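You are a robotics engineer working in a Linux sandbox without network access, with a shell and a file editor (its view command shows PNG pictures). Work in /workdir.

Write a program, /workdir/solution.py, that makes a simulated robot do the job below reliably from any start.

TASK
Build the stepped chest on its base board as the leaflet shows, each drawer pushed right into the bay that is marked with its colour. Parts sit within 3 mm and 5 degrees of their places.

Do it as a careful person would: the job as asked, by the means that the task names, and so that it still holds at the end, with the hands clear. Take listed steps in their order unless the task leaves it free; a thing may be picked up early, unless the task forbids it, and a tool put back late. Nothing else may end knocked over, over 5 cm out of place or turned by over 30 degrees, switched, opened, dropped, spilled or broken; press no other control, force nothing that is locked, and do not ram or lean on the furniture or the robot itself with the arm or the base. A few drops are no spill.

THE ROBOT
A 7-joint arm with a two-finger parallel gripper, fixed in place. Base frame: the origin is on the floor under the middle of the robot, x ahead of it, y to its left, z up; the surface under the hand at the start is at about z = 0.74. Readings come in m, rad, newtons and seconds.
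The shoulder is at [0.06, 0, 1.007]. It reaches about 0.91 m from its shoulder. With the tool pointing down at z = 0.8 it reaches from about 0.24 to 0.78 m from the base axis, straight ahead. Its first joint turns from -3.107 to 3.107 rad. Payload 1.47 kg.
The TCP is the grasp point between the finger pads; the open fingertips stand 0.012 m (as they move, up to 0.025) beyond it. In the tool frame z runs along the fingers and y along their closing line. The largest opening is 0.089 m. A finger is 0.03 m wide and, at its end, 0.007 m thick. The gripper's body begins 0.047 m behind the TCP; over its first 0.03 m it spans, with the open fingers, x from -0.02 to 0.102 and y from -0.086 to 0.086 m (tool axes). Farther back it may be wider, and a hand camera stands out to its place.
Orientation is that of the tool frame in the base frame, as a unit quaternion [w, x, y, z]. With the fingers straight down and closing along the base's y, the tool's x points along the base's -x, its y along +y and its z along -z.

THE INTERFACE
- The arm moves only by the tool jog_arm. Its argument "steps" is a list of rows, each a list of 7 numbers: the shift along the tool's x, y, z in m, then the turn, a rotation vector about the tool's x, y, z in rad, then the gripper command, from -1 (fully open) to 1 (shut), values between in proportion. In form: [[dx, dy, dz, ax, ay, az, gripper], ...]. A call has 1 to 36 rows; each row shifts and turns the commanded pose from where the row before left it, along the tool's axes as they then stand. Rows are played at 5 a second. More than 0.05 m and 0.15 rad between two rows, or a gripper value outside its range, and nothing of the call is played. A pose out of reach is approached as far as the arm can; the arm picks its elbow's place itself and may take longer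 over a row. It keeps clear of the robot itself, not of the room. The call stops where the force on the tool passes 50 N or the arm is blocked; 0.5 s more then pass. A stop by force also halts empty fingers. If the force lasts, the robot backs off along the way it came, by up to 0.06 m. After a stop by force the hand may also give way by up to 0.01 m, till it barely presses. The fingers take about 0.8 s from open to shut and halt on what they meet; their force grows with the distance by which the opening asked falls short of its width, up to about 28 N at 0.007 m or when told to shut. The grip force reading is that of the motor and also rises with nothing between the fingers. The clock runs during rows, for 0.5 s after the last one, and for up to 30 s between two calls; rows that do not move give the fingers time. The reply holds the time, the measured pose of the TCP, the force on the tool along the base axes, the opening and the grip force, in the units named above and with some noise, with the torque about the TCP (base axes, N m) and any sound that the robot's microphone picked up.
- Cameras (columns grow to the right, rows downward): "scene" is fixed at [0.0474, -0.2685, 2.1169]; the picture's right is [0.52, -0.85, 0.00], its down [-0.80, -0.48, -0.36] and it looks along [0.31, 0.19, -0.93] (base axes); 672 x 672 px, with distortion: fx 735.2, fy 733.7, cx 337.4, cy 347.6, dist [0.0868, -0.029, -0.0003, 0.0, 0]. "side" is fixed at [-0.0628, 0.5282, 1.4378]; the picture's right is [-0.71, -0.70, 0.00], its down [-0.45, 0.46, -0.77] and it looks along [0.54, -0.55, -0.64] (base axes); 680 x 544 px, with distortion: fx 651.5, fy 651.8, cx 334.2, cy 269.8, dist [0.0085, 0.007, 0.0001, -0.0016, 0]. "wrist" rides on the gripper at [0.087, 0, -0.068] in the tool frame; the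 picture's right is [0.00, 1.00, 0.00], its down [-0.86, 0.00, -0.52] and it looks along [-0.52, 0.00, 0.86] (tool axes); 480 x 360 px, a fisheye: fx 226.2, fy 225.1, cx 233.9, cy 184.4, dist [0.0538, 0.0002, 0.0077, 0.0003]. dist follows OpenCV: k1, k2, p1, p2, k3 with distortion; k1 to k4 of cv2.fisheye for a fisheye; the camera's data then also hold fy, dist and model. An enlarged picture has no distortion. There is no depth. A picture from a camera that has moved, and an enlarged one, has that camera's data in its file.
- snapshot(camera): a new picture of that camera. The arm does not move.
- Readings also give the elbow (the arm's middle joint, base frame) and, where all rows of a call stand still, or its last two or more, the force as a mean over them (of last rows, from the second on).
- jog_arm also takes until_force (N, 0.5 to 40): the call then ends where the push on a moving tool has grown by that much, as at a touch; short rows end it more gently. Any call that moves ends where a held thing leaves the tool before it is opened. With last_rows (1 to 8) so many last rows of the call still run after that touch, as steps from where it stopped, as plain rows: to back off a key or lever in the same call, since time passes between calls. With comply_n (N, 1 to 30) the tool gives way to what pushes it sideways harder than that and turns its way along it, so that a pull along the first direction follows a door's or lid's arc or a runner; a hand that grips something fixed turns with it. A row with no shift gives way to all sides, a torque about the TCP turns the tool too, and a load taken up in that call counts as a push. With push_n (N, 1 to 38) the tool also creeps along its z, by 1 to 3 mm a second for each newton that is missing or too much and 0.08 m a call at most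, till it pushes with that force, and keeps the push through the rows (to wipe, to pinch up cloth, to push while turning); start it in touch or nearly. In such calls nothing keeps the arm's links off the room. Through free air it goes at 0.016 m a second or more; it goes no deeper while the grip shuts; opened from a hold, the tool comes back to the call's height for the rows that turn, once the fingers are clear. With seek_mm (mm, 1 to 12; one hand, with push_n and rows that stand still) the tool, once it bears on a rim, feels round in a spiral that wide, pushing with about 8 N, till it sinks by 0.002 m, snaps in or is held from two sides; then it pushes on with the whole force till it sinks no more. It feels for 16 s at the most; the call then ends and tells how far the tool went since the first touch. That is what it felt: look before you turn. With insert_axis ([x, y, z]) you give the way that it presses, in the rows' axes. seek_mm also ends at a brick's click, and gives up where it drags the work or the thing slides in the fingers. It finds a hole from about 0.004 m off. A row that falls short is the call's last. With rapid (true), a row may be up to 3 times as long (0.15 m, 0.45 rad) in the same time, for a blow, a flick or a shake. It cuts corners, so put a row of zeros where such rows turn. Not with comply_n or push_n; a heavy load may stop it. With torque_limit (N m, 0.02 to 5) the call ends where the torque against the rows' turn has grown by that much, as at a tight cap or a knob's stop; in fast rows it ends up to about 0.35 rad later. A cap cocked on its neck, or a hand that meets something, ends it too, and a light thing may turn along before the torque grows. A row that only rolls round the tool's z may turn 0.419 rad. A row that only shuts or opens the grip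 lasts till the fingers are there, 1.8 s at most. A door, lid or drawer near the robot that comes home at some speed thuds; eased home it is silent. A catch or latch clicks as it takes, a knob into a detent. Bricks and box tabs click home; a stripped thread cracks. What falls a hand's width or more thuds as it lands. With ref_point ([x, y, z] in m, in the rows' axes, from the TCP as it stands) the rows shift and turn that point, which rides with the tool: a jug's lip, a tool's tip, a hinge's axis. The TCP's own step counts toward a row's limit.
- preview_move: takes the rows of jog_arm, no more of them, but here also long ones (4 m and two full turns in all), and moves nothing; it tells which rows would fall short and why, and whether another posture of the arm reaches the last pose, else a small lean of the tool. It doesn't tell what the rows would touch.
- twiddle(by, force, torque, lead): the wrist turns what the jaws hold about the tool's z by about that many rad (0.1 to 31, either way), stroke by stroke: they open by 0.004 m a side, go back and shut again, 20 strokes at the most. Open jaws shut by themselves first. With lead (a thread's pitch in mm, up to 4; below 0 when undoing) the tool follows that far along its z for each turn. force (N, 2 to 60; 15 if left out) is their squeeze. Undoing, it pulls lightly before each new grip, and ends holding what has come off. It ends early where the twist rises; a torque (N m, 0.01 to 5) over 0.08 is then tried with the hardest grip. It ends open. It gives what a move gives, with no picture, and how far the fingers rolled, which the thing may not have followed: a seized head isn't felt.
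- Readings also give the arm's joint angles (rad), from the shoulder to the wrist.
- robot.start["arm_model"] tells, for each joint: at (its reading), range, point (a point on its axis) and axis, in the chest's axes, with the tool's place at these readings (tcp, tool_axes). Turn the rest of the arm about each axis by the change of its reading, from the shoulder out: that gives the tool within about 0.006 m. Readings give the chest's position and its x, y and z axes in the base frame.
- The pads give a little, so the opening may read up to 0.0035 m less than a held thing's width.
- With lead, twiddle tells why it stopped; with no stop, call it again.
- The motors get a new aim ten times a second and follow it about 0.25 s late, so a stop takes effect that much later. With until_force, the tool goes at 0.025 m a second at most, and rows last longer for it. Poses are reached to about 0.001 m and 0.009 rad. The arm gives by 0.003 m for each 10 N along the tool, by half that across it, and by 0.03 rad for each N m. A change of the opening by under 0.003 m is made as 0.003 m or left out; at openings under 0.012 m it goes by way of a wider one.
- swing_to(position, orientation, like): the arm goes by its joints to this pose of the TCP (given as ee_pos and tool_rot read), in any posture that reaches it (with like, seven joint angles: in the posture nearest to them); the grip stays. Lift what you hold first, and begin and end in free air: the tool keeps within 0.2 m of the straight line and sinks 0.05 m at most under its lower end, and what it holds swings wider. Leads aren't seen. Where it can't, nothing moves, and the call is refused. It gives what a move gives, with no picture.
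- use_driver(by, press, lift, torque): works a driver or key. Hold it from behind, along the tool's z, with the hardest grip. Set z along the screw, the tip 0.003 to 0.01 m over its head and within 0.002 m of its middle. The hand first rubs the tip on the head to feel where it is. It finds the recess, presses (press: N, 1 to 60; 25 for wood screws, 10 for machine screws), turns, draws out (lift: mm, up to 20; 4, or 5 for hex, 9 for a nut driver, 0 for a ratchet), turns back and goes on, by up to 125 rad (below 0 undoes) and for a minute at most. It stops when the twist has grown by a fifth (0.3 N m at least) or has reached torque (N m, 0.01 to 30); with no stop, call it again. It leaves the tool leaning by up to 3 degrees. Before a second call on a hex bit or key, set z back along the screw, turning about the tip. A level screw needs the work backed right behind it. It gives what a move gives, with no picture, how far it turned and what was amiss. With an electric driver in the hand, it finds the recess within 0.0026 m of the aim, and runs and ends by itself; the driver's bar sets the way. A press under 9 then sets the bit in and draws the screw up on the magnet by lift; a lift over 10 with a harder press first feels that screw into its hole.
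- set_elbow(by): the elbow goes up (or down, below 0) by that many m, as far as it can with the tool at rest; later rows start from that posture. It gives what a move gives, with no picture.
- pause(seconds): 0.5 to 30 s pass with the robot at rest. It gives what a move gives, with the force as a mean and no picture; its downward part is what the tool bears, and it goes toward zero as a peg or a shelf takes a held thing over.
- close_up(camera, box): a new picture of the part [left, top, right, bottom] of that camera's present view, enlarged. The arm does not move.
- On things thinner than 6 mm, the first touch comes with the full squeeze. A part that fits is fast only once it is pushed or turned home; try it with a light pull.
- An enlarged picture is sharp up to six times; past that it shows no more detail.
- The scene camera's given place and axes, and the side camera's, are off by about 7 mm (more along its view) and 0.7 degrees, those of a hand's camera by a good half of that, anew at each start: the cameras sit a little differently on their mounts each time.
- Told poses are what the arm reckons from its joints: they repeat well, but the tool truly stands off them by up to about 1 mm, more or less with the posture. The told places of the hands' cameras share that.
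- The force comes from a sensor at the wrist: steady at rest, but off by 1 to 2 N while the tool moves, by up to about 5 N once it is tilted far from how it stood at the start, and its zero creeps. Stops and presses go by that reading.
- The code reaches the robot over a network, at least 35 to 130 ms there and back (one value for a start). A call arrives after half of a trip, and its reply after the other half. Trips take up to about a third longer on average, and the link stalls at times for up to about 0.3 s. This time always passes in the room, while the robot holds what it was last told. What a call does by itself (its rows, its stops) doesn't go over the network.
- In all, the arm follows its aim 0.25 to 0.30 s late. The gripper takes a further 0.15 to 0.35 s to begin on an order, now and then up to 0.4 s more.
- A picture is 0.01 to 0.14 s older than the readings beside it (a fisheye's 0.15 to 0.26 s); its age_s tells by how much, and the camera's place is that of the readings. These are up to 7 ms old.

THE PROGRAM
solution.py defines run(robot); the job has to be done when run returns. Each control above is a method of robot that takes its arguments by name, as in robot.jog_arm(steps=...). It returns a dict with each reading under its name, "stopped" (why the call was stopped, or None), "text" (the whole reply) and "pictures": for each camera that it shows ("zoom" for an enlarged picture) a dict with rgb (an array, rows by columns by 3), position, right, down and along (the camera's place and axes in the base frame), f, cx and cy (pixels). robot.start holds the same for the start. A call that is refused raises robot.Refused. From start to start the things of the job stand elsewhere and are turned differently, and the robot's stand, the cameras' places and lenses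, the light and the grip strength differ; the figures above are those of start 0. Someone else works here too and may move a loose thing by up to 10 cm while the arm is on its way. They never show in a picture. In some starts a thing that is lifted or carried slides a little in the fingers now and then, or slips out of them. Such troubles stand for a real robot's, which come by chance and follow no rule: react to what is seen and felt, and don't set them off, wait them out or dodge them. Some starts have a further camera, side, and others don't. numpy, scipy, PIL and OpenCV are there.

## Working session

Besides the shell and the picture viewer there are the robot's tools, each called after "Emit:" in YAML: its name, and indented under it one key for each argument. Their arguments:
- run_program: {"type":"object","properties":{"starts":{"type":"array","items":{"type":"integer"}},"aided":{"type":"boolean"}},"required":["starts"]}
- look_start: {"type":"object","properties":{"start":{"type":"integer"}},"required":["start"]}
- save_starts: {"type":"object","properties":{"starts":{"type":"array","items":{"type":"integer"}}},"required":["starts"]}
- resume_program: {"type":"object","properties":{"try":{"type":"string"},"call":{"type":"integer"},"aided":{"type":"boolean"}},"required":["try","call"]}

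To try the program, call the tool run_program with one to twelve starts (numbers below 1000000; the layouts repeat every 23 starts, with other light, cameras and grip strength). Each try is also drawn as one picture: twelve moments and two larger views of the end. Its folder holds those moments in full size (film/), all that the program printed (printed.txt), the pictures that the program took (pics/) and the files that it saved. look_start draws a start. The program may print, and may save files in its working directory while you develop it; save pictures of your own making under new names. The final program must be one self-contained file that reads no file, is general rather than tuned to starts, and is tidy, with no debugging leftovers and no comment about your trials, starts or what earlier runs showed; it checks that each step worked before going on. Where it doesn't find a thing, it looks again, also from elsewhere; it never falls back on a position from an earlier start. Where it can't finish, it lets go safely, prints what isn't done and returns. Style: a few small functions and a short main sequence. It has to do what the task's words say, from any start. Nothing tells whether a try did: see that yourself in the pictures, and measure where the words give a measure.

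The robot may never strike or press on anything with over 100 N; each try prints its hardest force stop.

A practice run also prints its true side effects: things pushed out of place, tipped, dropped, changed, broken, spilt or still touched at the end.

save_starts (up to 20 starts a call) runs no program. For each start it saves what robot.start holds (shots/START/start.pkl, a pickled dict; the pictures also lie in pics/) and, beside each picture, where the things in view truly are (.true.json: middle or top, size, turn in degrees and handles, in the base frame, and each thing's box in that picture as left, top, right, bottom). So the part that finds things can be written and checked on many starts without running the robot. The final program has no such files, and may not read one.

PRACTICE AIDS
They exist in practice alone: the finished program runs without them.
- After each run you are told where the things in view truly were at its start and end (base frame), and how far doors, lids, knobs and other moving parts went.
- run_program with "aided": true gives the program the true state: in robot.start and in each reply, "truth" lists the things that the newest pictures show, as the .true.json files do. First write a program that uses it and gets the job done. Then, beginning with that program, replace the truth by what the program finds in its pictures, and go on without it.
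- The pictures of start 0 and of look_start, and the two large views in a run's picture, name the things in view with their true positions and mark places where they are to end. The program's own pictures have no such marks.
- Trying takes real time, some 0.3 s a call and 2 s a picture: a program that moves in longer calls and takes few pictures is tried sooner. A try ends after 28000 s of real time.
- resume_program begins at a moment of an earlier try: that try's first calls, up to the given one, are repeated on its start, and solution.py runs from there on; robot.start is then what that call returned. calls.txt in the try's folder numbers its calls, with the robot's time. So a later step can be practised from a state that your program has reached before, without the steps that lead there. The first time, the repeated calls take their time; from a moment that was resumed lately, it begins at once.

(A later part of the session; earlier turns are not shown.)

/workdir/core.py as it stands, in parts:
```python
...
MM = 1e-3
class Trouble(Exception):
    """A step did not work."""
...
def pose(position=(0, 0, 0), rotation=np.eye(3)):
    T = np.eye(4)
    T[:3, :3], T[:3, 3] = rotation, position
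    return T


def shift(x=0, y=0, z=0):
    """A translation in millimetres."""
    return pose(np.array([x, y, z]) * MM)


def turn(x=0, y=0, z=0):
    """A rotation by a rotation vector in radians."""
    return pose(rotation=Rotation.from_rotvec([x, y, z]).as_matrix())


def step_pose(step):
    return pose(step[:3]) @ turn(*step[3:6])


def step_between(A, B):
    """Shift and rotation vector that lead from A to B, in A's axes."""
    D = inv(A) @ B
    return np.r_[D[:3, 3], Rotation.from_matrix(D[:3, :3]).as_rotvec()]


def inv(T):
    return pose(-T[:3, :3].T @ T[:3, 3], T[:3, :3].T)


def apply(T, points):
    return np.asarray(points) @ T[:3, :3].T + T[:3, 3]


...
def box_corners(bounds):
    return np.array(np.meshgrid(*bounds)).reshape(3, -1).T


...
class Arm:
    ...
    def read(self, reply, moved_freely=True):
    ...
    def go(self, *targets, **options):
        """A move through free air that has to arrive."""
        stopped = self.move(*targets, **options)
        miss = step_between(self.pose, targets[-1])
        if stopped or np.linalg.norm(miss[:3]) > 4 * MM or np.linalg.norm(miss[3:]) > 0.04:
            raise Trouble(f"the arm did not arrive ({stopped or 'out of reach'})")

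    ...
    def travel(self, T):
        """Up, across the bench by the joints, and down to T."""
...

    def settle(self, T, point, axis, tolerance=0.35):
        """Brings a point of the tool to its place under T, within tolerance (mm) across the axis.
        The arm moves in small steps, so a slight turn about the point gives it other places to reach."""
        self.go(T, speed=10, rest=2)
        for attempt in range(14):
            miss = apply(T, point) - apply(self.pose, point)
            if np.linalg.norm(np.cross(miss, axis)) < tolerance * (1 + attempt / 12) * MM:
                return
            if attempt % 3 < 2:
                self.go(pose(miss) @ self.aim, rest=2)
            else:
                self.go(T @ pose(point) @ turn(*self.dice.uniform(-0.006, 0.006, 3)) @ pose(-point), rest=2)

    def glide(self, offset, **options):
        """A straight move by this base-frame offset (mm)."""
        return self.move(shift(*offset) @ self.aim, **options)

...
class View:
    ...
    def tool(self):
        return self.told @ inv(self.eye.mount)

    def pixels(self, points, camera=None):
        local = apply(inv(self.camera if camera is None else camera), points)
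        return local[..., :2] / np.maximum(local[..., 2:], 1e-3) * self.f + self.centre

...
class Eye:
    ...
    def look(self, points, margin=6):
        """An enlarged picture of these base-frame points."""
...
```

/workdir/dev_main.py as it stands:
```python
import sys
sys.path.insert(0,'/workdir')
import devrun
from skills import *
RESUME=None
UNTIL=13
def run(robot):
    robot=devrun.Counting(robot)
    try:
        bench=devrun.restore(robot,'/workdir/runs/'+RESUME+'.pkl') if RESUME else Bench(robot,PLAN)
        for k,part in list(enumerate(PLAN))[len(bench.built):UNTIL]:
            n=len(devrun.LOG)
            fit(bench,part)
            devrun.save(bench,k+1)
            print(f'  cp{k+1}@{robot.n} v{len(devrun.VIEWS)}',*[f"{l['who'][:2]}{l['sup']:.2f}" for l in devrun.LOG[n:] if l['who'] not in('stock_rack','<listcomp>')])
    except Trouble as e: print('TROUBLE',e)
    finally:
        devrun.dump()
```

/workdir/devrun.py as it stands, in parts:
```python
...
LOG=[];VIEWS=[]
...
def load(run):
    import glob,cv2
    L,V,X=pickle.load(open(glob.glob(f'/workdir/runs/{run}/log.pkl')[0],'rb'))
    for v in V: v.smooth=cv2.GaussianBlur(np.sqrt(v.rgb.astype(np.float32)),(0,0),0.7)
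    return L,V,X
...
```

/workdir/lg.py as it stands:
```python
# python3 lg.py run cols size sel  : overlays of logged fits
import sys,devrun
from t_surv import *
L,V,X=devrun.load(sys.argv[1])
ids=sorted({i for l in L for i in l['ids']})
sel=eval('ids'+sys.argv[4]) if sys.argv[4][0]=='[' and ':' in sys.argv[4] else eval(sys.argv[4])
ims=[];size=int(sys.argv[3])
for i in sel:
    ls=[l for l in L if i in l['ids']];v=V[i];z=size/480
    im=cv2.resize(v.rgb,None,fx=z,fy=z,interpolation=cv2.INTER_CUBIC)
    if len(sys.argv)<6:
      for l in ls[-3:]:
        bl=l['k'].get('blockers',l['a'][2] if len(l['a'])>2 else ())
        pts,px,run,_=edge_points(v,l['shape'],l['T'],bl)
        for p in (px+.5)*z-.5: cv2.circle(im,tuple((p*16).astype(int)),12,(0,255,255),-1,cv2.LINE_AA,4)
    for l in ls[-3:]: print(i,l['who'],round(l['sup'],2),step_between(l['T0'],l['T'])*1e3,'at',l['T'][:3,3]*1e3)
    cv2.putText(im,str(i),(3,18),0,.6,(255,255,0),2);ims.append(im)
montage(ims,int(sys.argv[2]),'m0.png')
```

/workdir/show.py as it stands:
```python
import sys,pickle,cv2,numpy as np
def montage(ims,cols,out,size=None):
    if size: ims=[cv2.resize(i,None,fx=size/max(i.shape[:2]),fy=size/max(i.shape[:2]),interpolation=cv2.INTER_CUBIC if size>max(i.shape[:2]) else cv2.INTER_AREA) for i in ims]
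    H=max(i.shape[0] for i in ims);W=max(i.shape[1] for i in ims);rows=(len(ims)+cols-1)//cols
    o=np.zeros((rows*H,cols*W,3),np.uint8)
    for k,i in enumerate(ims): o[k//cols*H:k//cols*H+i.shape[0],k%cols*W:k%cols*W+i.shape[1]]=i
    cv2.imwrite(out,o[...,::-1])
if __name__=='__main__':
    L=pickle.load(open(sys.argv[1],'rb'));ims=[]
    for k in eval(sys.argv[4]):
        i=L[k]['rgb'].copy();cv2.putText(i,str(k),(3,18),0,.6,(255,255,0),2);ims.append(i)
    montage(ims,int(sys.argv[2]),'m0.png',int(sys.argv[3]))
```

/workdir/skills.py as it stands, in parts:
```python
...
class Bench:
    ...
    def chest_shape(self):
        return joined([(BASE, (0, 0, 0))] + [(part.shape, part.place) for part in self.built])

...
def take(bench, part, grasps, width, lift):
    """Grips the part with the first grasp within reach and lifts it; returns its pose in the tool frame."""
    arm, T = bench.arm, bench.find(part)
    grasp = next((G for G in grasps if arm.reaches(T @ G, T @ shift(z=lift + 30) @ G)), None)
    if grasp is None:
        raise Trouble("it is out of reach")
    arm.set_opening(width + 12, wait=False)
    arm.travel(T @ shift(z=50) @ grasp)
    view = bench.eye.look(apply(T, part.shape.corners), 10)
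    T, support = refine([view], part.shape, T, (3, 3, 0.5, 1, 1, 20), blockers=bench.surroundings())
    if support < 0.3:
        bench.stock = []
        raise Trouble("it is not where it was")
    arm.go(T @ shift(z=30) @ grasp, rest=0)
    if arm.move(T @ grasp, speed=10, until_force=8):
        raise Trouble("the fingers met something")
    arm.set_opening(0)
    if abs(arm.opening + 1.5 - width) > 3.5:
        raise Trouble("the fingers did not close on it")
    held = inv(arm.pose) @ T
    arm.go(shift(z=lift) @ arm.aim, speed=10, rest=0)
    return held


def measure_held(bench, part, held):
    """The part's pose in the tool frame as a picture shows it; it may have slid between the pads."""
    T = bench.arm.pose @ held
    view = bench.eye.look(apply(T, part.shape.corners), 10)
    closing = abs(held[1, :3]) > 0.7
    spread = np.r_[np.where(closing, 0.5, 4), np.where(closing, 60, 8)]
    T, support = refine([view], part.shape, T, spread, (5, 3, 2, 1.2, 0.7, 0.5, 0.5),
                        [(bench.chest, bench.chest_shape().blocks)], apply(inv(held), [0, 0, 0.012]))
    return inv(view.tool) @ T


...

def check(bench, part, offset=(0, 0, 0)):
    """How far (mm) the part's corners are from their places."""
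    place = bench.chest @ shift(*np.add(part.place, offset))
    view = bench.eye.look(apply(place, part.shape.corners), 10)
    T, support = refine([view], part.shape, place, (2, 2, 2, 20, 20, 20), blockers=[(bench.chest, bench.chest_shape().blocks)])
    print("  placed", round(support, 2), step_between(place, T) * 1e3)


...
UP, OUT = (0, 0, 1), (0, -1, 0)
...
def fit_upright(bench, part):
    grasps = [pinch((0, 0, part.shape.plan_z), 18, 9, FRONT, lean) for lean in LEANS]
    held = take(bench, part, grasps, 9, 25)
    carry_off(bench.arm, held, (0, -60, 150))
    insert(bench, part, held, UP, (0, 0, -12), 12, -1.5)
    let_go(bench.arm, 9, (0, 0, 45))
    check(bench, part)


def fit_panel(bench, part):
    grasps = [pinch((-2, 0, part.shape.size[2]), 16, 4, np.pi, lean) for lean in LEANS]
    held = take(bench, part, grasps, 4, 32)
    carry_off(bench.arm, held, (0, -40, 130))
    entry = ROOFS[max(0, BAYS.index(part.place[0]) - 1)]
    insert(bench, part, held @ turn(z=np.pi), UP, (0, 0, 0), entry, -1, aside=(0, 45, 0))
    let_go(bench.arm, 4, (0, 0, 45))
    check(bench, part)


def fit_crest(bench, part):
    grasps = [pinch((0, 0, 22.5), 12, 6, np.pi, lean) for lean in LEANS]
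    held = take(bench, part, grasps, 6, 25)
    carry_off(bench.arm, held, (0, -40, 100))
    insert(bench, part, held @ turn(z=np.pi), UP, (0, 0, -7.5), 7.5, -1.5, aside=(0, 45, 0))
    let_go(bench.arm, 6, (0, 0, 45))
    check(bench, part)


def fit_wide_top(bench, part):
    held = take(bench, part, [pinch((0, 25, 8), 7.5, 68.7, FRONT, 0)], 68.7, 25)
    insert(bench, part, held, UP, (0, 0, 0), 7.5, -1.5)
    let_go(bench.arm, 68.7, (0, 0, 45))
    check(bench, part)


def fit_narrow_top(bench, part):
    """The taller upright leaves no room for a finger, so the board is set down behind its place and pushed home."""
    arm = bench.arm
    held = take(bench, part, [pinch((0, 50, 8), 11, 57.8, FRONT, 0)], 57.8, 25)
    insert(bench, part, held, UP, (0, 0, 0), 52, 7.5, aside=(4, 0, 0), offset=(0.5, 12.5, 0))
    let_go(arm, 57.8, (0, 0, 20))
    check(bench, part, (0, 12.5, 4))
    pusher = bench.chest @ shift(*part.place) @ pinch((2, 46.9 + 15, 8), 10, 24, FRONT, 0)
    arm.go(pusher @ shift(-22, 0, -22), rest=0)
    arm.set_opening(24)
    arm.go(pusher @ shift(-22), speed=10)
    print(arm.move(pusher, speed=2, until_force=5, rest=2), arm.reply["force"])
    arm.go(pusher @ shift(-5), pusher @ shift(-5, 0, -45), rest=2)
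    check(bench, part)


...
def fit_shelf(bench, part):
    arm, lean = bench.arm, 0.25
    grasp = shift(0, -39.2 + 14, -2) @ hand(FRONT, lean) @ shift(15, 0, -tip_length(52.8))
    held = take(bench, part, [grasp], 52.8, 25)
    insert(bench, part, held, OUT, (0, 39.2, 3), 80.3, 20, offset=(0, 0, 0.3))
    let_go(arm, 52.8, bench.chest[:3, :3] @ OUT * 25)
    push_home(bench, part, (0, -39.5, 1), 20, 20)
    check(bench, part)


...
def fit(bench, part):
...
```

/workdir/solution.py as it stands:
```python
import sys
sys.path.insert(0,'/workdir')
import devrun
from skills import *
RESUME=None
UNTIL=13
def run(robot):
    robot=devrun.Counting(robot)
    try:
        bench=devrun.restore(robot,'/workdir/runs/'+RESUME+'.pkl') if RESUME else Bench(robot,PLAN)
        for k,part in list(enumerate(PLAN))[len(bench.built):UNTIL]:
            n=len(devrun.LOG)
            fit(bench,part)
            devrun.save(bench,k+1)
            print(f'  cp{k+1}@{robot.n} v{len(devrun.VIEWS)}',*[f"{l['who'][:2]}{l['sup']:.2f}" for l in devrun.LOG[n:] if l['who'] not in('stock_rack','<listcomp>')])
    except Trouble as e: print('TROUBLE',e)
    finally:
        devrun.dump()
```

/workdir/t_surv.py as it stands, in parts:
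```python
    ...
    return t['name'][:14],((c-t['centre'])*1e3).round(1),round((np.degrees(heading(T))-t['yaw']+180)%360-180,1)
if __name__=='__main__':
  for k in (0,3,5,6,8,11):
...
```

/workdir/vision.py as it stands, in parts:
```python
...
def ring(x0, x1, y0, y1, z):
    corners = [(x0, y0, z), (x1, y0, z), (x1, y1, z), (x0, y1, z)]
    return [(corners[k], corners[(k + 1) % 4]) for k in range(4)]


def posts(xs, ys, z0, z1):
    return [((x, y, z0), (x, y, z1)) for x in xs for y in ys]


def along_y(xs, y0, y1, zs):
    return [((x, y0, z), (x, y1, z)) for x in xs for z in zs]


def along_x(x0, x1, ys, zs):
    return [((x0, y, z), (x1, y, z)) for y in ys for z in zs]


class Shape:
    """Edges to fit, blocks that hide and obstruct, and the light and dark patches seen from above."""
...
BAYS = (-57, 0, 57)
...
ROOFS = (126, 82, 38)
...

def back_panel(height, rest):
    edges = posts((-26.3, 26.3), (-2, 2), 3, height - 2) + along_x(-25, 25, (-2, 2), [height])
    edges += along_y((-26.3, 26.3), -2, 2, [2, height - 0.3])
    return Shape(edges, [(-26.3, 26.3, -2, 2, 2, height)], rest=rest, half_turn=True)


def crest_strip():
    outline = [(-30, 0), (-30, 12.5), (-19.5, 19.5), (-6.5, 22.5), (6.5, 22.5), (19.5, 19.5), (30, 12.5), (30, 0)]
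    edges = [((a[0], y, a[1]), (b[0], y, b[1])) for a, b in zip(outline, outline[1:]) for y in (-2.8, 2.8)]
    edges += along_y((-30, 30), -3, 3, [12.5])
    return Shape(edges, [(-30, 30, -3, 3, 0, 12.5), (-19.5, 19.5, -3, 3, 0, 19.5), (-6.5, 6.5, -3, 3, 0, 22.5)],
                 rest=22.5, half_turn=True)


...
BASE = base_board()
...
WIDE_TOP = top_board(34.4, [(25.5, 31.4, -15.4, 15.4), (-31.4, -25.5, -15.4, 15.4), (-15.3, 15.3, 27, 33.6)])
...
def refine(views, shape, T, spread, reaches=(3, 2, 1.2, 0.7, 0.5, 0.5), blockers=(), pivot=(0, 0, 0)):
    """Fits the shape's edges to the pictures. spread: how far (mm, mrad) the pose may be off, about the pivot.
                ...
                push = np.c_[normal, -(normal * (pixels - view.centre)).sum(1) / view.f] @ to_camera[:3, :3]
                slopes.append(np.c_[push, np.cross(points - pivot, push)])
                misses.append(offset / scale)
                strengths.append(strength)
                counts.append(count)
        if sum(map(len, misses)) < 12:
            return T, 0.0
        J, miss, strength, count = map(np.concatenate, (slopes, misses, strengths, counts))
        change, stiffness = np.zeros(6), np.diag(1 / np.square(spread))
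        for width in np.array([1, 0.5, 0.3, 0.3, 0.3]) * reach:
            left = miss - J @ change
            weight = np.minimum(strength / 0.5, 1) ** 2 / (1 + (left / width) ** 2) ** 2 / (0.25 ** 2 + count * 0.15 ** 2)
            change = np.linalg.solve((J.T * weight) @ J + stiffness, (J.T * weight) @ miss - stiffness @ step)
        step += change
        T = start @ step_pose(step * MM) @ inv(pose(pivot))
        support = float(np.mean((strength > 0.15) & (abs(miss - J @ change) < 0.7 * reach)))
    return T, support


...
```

View /workdir/m0.png

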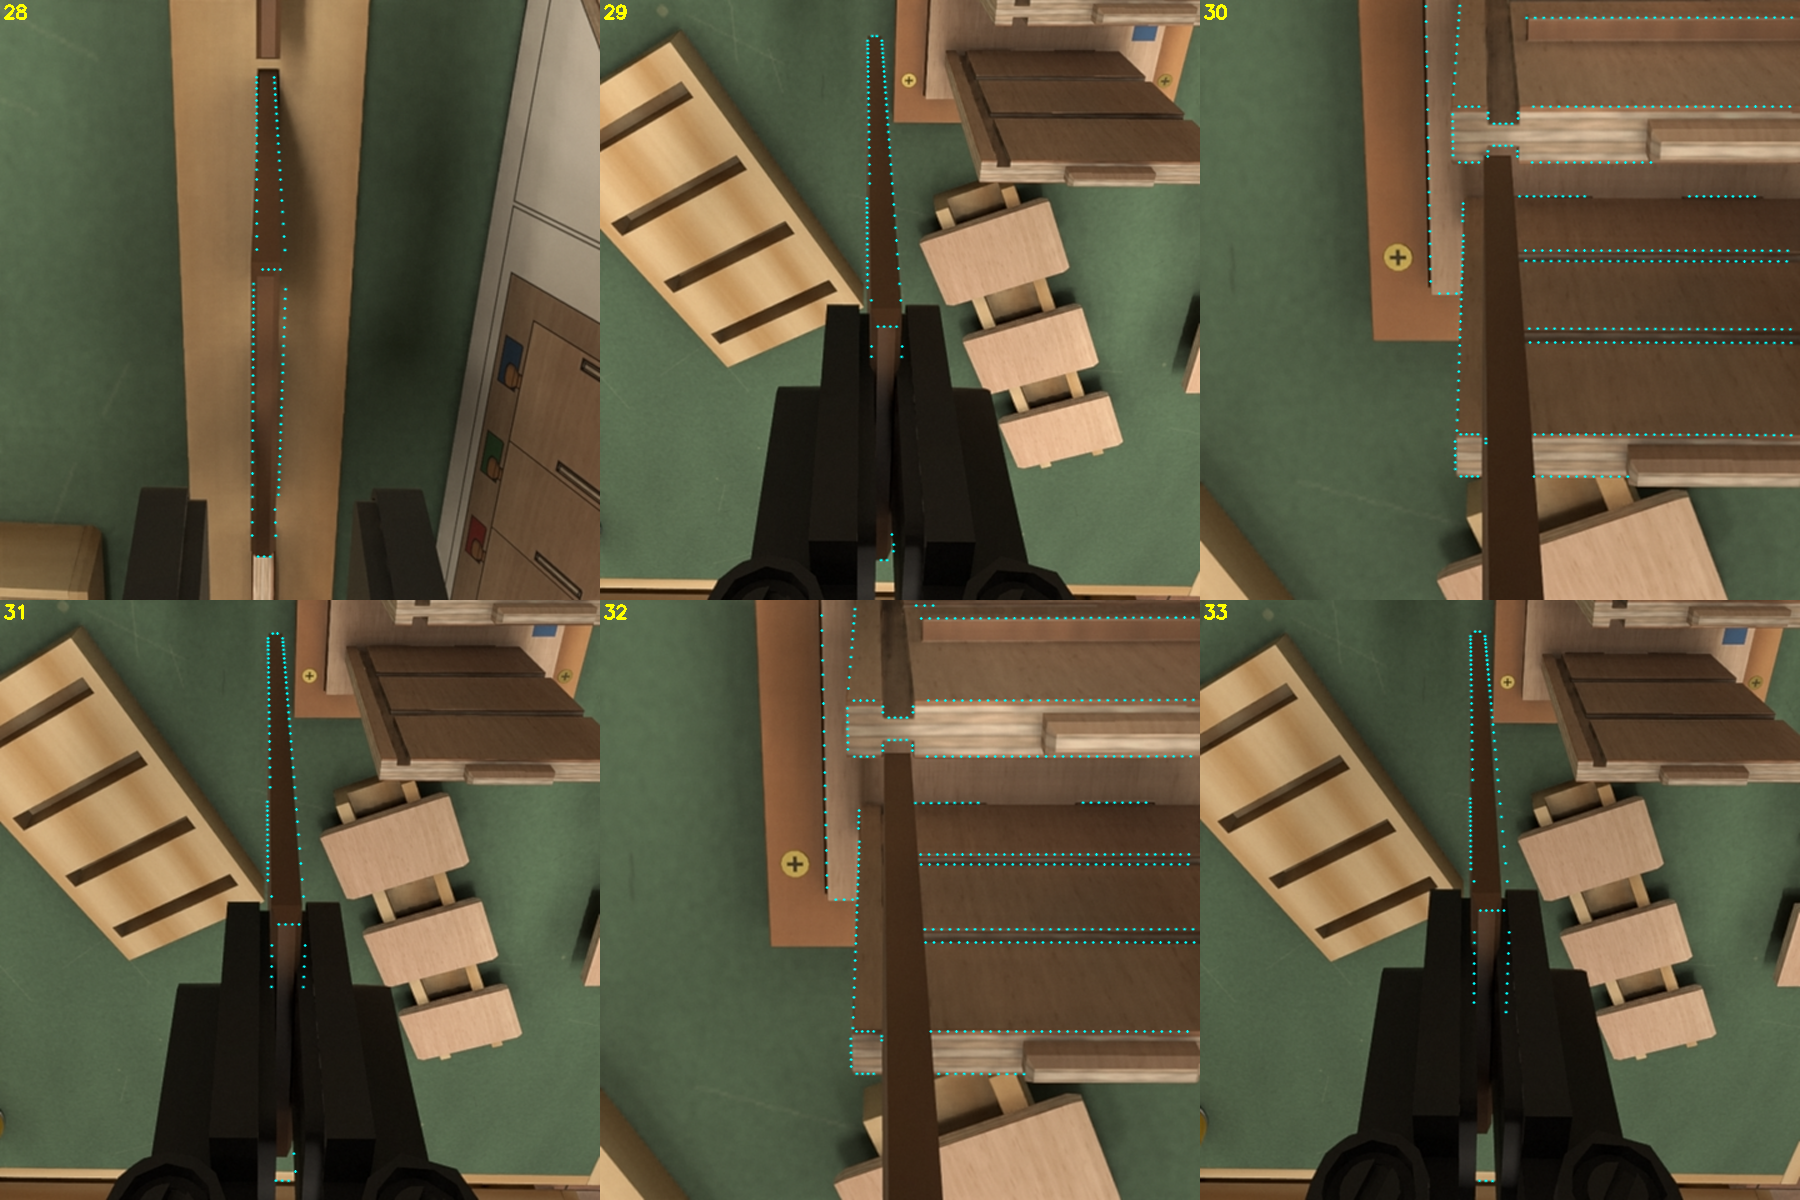

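```bash
cd /workdir && cat > t7.py <<'E'
import devrun
from t_surv import *
def strip(v,T,a,b,across,half=8,g=.05,n=300,gain=1):
    s=np.linspace(0,1,n)[:,None,None];c=np.arange(-half,half,g)[None,:,None]
    P=(np.array(a)*(1-s)+np.array(b)*s+c*np.array(across))*MM
    im=cv2.remap(v.rgb,v.pixels(apply(T,P)).astype(np.float32),None,cv2.INTER_CUBIC)
    im=np.clip(im*float(gain),0,255).astype(np.uint8)
    for x in np.arange(-half,half): cv2.line(im,(int((x+half)/g),0),(int((x+half)/g),12 if x%5==0 else 5),(255,255,0))
    L=np.linalg.norm(np.subtract(b,a))
    for y in np.arange(0,L,1 if L<40 else 5): cv2.line(im,(0,int(y/L*n)),(12 if y%(5 if L<40 else 10)==0 else 5,int(y/L*n)),(255,255,0))
    return im
if __name__=='__main__':
  L,V,X=devrun.load('015_start0')
  g=lambda i:[l for l in L if l['ids']==[i]][0]
  held=inv(V[29].tool)@g(29)['T0'];h2=inv(V[29].tool)@g(29)['T']
  ims=[strip(V[28],g(28)['T'],(-36.3,0,125.5),(36.3,0,125.5),(0,1,0),5,n=726,gain=2.5)]
  for i in (29,31): ims.append(strip(V[i],V[i].tool@held,(36.3,0,125.5),(-36.3,0,125.5),(0,1,0),5,n=726,gain=2.5))
  for i in (29,30,31,32): ims.append(strip(V[i],V[i].tool@h2,(36.3,0,2),(16.3,0,2),(0,1,0),5,n=400,gain=1.5))
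  montage(ims,7,'m0.png')
E
python3 t7.py
```

```text
(no output)
```

View /workdir/m0.png

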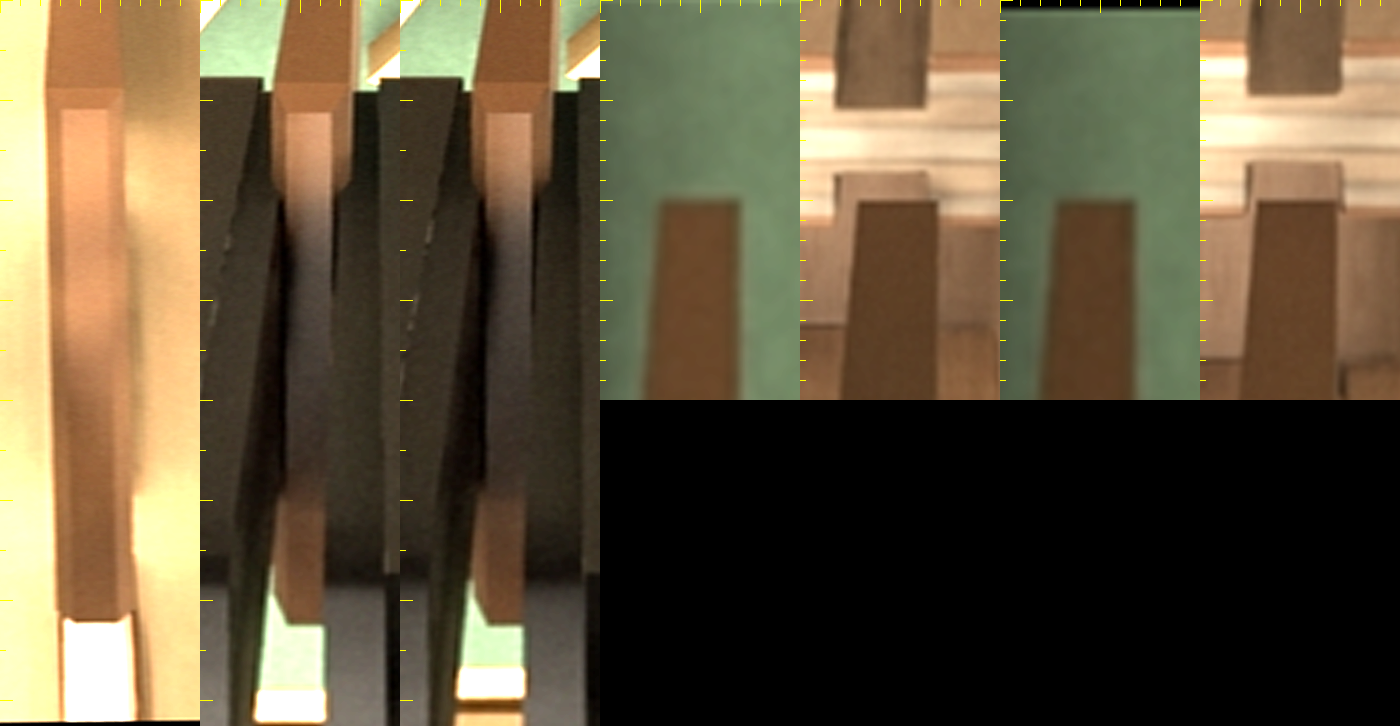

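```bash
cd /workdir && python3 - <<'E'
s=open('vision.py').read()
a=s.index('def back_panel');b=s.index('def crest_strip')
s=s[:a]+'''def back_panel(height, rest):
    edges = ring(-25.5, 25.5, -1.15, 1.15, height) + posts((-26.3, 26.3), (-2, 2), 2, height - 2)
    edges += along_y((-26.3, 26.3), -2, 2, [2]) + along_x(-26.3, 26.3, (-2, 2), [height - 2])
    blocks = [(-26.3, 26.3, -2, 2, 2, height - 2), (-25.9, 25.9, -1.5, 1.5, height - 3, height)]
    return Shape(edges, blocks, rest=rest, half_turn=True)


'''+s[b:]
s=s.replace("support = float(np.mean((strength > 0.15) & (abs(miss - J @ change) < 0.7 * reach)))","support = float(np.average((strength > 0.15) & (abs(miss - J @ change) < 0.7 * reach), weights=worth))")
s=s.replace("        change, stiffness = np.zeros(6), np.diag(1 / np.square(spread))\n","        change, stiffness = np.zeros(6), np.diag(1 / np.square(spread))\n        worth = 1 / (0.25 ** 2 + count * 0.15 ** 2)\n")
s=s.replace("weight = np.minimum(strength / 0.5, 1) ** 2 / (1 + (left / width) ** 2) ** 2 / (0.25 ** 2 + count * 0.15 ** 2)","weight = worth * np.minimum(strength / 0.5, 1) ** 2 / (1 + (left / width) ** 2) ** 2")
open('vision.py','w').write(s)

s=open('core.py').read()
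a=s.index('    def settle(');b=s.index('    def glide')
s=s[:a]+'''    def settle(self, T, point, axis):
        """Brings a point of the tool to its place under T, finely so across the axis.
        The arm moves in small steps, so a slight turn about the point gives it other places to reach."""
        self.go(T, speed=15, rest=2)
        for attempt in range(14):
            miss, twist = apply(T, point) - apply(self.pose, point), step_between(self.pose, T)[3:]
            slack = 1 + attempt / 10
            if np.linalg.norm(twist) < 0.008 * slack:
                if np.linalg.norm(np.cross(miss, axis)) < 0.35 * MM * slack:
                    return
                twist = (twist + self.dice.uniform(-0.004, 0.004, 3)) * (attempt % 3 == 2)
            self.go(pose(miss) @ self.aim @ pose(point) @ turn(*twist) @ pose(-point), rest=2)

'''+s[b:]
open('core.py','w').write(s)

s=open('skills.py').read()
s=s.replace('''    held = inv(arm.pose) @ T
    arm.go(shift(z=lift)''','''    held = step_pose(step_between(arm.pose, T @ grasp) * (1, 0, 1, 0, 1, 0)) @ inv(grasp)
    arm.go(shift(z=lift)''')
a=s.index('def measure_held');b=s.index('def check(')
s=s[:a]+'''def measure_held(bench, part, held, views):
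    """The part's pose in the tool frame as the pictures show it; it may have slid between the pads."""
    tool, closing, pads = views[0].tool, abs(held[1, :3]) > 0.7, shift(z=15)
    blockers = [(bench.chest, bench.chest_shape().blocks)]

    def fitted(slide, play, reaches):
        spread = np.r_[np.where(closing, 0.5, play), np.where(closing, 7 * play, 6)]
        return refine(views, part.shape, tool @ slide @ held, spread, reaches, blockers, (inv(held) @ pads)[:3, 3])
    firm = fitted(np.eye(4), 0.6, (1.5, 1, 0.7, 0.5, 0.5))
    slid = max((fitted(pads @ shift(z=sag) @ turn(y=tilt) @ inv(pads), 5, (4, 3, 2, 1.2, 0.7, 0.5, 0.5))
                for sag in (0, 5) for tilt in (-0.15, -0.07, 0, 0.07, 0.15)), key=lambda fit: fit[1])
    print(f"held {firm[1]:.2f} {slid[1]:.2f}", step_between(tool @ held, firm[0]) * 1e3, step_between(tool @ held, slid[0]) * 1e3 if slid[1] > firm[1] + 0.04 else "")
    return inv(tool) @ (slid if slid[1] > firm[1] + 0.08 else firm)[0]


def measure_guides(bench, guides, view, point, blocker):
    """How far the built parts that guide a new one stand off their places, at that base-frame point."""
    offsets = []
    for shape, place in guides:
        planned = bench.chest @ shift(*place)
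        T, support = refine([view], shape, planned, (0.7, 0.7, 0.5, 3, 3, 6), (2, 1.2, 0.7, 0.5, 0.5),
                            [blocker, (bench.chest, bench.chest_shape().blocks)])
        offsets.append(apply(T @ inv(planned), point) - point)
        print(f" g{support:.2f}", offsets[-1] @ planned[:3, :3] * 1e3, end="")
    return pose(np.mean(offsets, axis=0))


def insert(bench, part, held, guides, axis, lead, entry, stop, aside=(0, 0, 0), offset=(0, 0, 0)):
    """Moves the held part in against the chest's axis until it is stop (mm) short of its place, moved by offset.
    Its point lead meets the guides entry (mm) short of the place; it is first measured that far aside from there."""
    arm, place, axis = bench.arm, bench.chest @ shift(*np.add(part.place, offset)), np.array(axis)
    way, lead, tail = place[:3, :3] @ axis, np.array(lead) * MM, (lead + axis * (entry - stop)) * MM
    mouth, stand = apply(place @ shift(*axis * entry), lead), place @ shift(*axis * (entry + 14) + aside)
    arm.travel(stand @ inv(held))
    for _ in range(6):
        views = [bench.eye.look(apply(arm.pose @ held, part.shape.corners), 10),
                 bench.eye.look(mouth + box_corners([(-42, 42)] * 2 + [(-12, 12)]) * MM, 0)]
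        held = measure_held(bench, part, held, views)
        goal = measure_guides(bench, guides, views[1], mouth, (views[1].tool @ held, part.shape.blocks)) @ place
        arm.go(goal @ shift(*axis * (entry + 10)) @ inv(held), rest=0)
        n = arm.robot.n
        arm.settle(goal @ shift(*axis * (entry + 2)) @ inv(held), apply(held, lead), way)

        def to_go(point, short):
            return (apply(goal, point) - apply(arm.pose @ held, point)) / MM + way * short
        print(' at', arm.robot.n - n, step_between(goal, arm.pose @ held @ pose(lead))*1e3-np.r_[lead,0,0,0]*1e3, end=' ')
        if not arm.glide(way * (to_go(lead, max(entry - 5, stop)) @ way), speed=1.5, rest=2, until_force=5):
            print(arm.reply["force"], end=' ')
            for _ in range(3):
                if not arm.glide(to_go(tail, stop), speed=4, rest=2, until_force=10):
                    break
        left = -to_go(lead, stop) @ way
        print("left", round(left, 1), bool(arm.reply["stopped"]), arm.reply["force"])
        if left < 3:
            return
        arm.glide(way * (to_go(lead, entry + 8) @ way), speed=5)
        arm.go(stand @ inv(held), speed=15, rest=2)
    raise Trouble("it did not go in")


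def bay_sides(bench, part):
    """The two uprights of the part's bay, as (shape, place)."""
    return [(other.shape, other.place) for other in bench.built[:4] if abs(other.place[0] - part.place[0]) < 40]


'''+s[b:]
s=s.replace("insert(bench, part, held, UP, (0, 0, -12), 12, -1.5)","insert(bench, part, held, [(BASE, (0, 0, 0))], UP, (0, 0, -12), 12, -1.5)")
s=s.replace("held @ turn(z=np.pi), UP, (0, 0, 0), entry,","held @ turn(z=np.pi), bay_sides(bench, part), UP, (0, 0, 0), entry,")
s=s.replace("held @ turn(z=np.pi), UP, (0, 0, -7.5)","held @ turn(z=np.pi), [(WIDE_TOP, (BAYS[0], 0, ROOFS[0]))], UP, (0, 0, -7.5)")
s=s.replace("insert(bench, part, held, UP, (0, 0, 0)","insert(bench, part, held, bay_sides(bench, part), UP, (0, 0, 0)")
s=s.replace("insert(bench, part, held, OUT,","insert(bench, part, held, bay_sides(bench, part), OUT,")
s=s.replace("(0, 0, 0), 52, 7.5, aside=(4, 0, 0), offset","(0, 0, 0), 12, 7.5, aside=(6, 0, 0), offset")
open('skills.py','w').write(s)
s=open('dev_main.py').read()
s=s.replace('''*[f"{l['who'][:2]}{l['sup']:.2f}" for l in devrun.LOG[n:] if l['who'] not in('stock_rack','<listcomp>')]''','''*[f"ta{l['sup']:.2f}" for l in devrun.LOG[n:] if l['who']=='take']''')
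s=s.replace("RESUME=None","RESUME='015_start0/cp4'")
open('dev_main.py','w').write(s)
E
sed -i "s/for l in ls\[-3:\]/for l in [l for k,l in enumerate(ls) if l['who']!='fitted' or k==0][-3:]/" lg.py
cp dev_main.py solution.py
```

```text
(no output)
```

Emit:
resume_program:
  try: "015_start0"
  call: 143

```text
start 0: the program crashed; ended at 634 s after 222 calls; force stops 0; side effects: chest shelf is still touched; picture: runs/016_start0/film.png
truly, at the start (base frame, m): tall end upright middle [0.686, 0.182, 0.819], turned -61.0 degrees; tall inner upright middle [0.736, 0.093, 0.819], turned -61.0 degrees; medium upright middle [0.662, 0.224, 0.797], turned -61.0 degrees; short upright middle [0.711, 0.138, 0.775], turned -61.0 degrees; tall back panel middle [0.648, -0.281, 0.807], turned -90.0 degrees; medium back panel middle [0.648, -0.212, 0.787], turned -90.0 degrees; short back panel middle [0.647, -0.351, 0.775], turned -90.0 degrees; wide top board middle [0.335, 0.253, 0.764], turned -88.0 degrees; narrow top board middle [0.338, 0.15, 0.764], turned -88.0 degrees; narrow top board middle [0.341, 0.057, 0.764], turned -88.0 degrees; crest strip middle [0.647, -0.421, 0.77], turned -90.0 degrees; blue chest drawer middle [0.496, -0.339, 0.758], turned 99.0 degrees; shelf board middle [0.458, 0.334, 0.763], turned -68.0 degrees; blue chest drawer middle [0.347, -0.231, 0.758], turned -82.0 degrees; shelf board middle [0.49, 0.255, 0.763], turned -68.0 degrees; blue chest drawer middle [0.348, -0.447, 0.758], turned -79.0 degrees
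truly, at the end (base frame, m): tall end upright middle [0.516, 0.056, 0.819], turned -90.0 degrees; tall inner upright middle [0.516, -0.003, 0.819], turned -90.0 degrees; medium upright middle [0.516, -0.06, 0.797], turned -90.0 degrees; short upright middle [0.516, -0.115, 0.775], turned -90.0 degrees; tall back panel middle [0.553, 0.027, 0.821], turned 90.0 degrees; medium back panel middle [0.553, -0.03, 0.799], turned 90.0 degrees; short back panel middle [0.568, -0.177, 0.742], turned -179.0 degrees; wide top board middle [0.516, 0.027, 0.888], turned -90.0 degrees; narrow top board middle [0.516, -0.092, 0.8], turned -90.0 degrees; narrow top board middle [0.515, -0.035, 0.844], turned -90.0 degrees; crest strip middle [0.647, -0.421, 0.77], turned -90.0 degrees; blue chest drawer middle [0.496, -0.339, 0.758], turned 99.0 degrees; shelf board middle [0.464, 0.338, 1.074], turned -61.0 degrees; blue chest drawer middle [0.347, -0.231, 0.758], turned -82.0 degrees; shelf board middle [0.512, 0.028, 0.799], turned -90.0 degrees; blue chest drawer middle [0.348, -0.447, 0.758], turned -79.0 degrees
.4  0.1  3.   3.  -8.1]
  cp8@98 v17 ta1.00
held 0.69 1.00 [-0.3  0.  -0.8  1.1 -0.5 -2.1] [ 0.4 -0.2 -3.  61.9 -0.9  1.9]
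 g0.91 [-0.2 -0.1  0.1] g0.00 [0. 0. 0.] at 4 [-0.4  0.2 13.9 -0.2 -2.8  6.5] [0.6, -0.5, 1.3] left 0.4 False [0.8, -0.1, 2.8]
  placed 0.66 [ 1.1  0.8 -1.4 -0.2  2.3 -3.7]
None [0.5, -0.4, 0.5]
  placed 0.95 [ 0.4 -0.2  0.6  3.3  3.   3.5]
  cp9@127 v22 ta0.98
held 0.50 0.89 [-0.8 -0.4 -0.5  1.   0.4 -2.7] [-0.1  0.2 -2.9 49.   0.4  0.7]
 g0.75 [-0.2  0.4  0. ] g1.00 [0.1 0.6 0. ] at 1 [ 0.2  0.2  9.4  5.1 -3.6  1.4] [-0.2, -0.4, 0.6] left 1.6 False [-0.5, -0.2, 3.6]
  placed 0.88 [ 0.   0.6  0.  -0.2 -0.8  0.6]
  cp10@147 v26 ta0.94
held 0.88 1.00 [-0.3 -0.6 -0.5  2.1 -0.8  1.8] [-0.3 -2.1  0.1 -2.4 -0.4  3.1]
 g0.53 [-0.5 -0.1  0. ] g0.96 [0.1 0.1 0.1] at 5 [  0.4 -81.8  -0.1   0.9  -1.4  -4.6] [0.0, -0.2, 0.6] left -0.1 False [-2.1, -0.2, 4.1]
  push None [-0.2, -0.4, 0.3]
  placed 0.5 [ 0.   0.3  1.  -4.1 -1.   0.3]
  cp11@177 v30 ta0.80
shelf board: the arm did not arrive (stopped in row 5: the held thing left the tool; the commanded pose is now the measured one) 186 1.9 [414.2 314.2 935.2]
shelf board: it is not where it was 191 64.3 [417.  315.6 826.5]
Traceback (most recent call last):
  File "solution.py", line 13, in run
    fit(bench,part)
    ~~~^^^^^^^^^^^^
  File "/workdir/skills.py", line 286, in fit
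    part.fit(bench, part)
    ~~~~~~~~^^^^^^^^^^^^^
  File "/workdir/skills.py", line 266, in fit_shelf
    insert(bench, part, held, bay_sides(bench, part), OUT, (0, 39.2, 3), 80.3, 20, offset=(0, 0, 0.3))
    ~~~~~~^^^^^^^^^^^^^^^^^^^^^^^^^^^^^^^^^^^^^^^^^^^^^^^^^^^^^^^^^^^^^^^^^^^^^^^^^^^^^^^^^^^^^^^^^^^^
  File "/workdir/skills.py", line 144, in insert
    arm.travel(stand @ inv(held))
    ~~~~~~~~~~^^^^^^^^^^^^^^^^^^^
  File "/workdir/core.py", line 177, in travel
    reply = self.robot.swing_to(position=above[:3, 3].tolist(), orientation=[w, x, y, z], like=like.tolist())
  File "/workdir/devrun.py", line 34, in g
    s.n+=1;return f(*a,**kw)
                  ~^^^^^^^^^
Refused: it found no way there; nothing moved
```

```bash
cd /workdir && head -32 runs/016_start0/printed.txt; python3 lg.py 016_start0 5 380 '[8:]' >/dev/null
```

```text
held 0.97 0.97 [-0.1 -0.   0.2 -0.8  0.1  2.5] 
 g0.94 [-0.4 -0.3 -0. ] g0.88 [-0.5  0.1  0. ] at 1 [  0.3   0.2 128.8   2.   -1.2   3. ] [0.0, -0.5, 0.4] left 1.3 False [0.4, 0.1, 0.4]
  placed 0.99 [ 0.   0.1  1.1 -1.2  9.5  4.8]
  cp5@21 v4 ta0.70
held 0.98 0.98 [ 0.   0.1  0.4  0.  -1.2  0.6] 
 g0.98 [-0.5  0.4  0.1] g0.95 [-0.5  0.4 -0. ] at 2 [  0.    0.1 127.7   2.8  -3.6   4. ] [-0.1, 0.1, 0.0] left 1.5 False [-0.2, 0.0, 0.2]
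  placed 0.84 [-0.   0.4  0.  -3.2  0.   2.6]
  cp6@43 v8 ta0.76
held 0.42 0.45 [ 0.4  0.2 -0.4 -0.1  0.5  0.5] 
 g0.90 [-0.7  0.7  0.1] g0.88 [-0.4  0.7 -0.2] at 5 [-0.3  0.2 83.9  5.6  3.6  1.1] [0.2, 0.0, 0.3] left -0.4 False [0.0, 0.0, 0.4]
  placed 0.37 [-0.   0.9  0.  -3.2  0.  -0.5]
  cp7@68 v12 ta0.60
held 0.47 0.99 [-0.5 -0.2 -0.2  0.4 -0.2 -3.1] [ 0.1 -0.  -2.6 60.4 -0.5 -2.3]
 g0.95 [-0.7  0.4  0.4] g0.00 [0. 0. 0.] at 5 [ 0.2  0.3 13.6 -1.7  5.7  6.1] [0.1, -0.5, 0.2] left 0.6 False [0.0, -0.4, 0.1]
  placed 0.67 [ 0.4  1.6  1.2  0.2 -3.3  2.8]
None [0.4, -0.3, 0.3]
  placed 1.0 [-0.1  0.4  0.1  3.   3.  -8.1]
  cp8@98 v17 ta1.00
held 0.69 1.00 [-0.3  0.  -0.8  1.1 -0.5 -2.1] [ 0.4 -0.2 -3.  61.9 -0.9  1.9]
 g0.91 [-0.2 -0.1  0.1] g0.00 [0. 0. 0.] at 4 [-0.4  0.2 13.9 -0.2 -2.8  6.5] [0.6, -0.5, 1.3] left 0.4 False [0.8, -0.1, 2.8]
  placed 0.66 [ 1.1  0.8 -1.4 -0.2  2.3 -3.7]
None [0.5, -0.4, 0.5]
  placed 0.95 [ 0.4 -0.2  0.6  3.3  3.   3.5]
  cp9@127 v22 ta0.98
held 0.50 0.89 [-0.8 -0.4 -0.5  1.   0.4 -2.7] [-0.1  0.2 -2.9 49.   0.4  0.7]
 g0.75 [-0.2  0.4  0. ] g1.00 [0.1 0.6 0. ] at 1 [ 0.2  0.2  9.4  5.1 -3.6  1.4] [-0.2, -0.4, 0.6] left 1.6 False [-0.5, -0.2, 3.6]
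  placed 0.88 [ 0.   0.6  0.  -0.2 -0.8  0.6]
  cp10@147 v26 ta0.94
held 0.88 1.00 [-0.3 -0.6 -0.5  2.1 -0.8  1.8] [-0.3 -2.1  0.1 -2.4 -0.4  3.1]
 g0.53 [-0.5 -0.1  0. ] g0.96 [0.1 0.1 0.1] at 5 [  0.4 -81.8  -0.1   0.9  -1.4  -4.6] [0.0, -0.2, 0.6] left -0.1 False [-2.1, -0.2, 4.1]
  push None [-0.2, -0.4, 0.3]
  placed 0.5 [ 0.   0.3  1.  -4.1 -1.   0.3]
```

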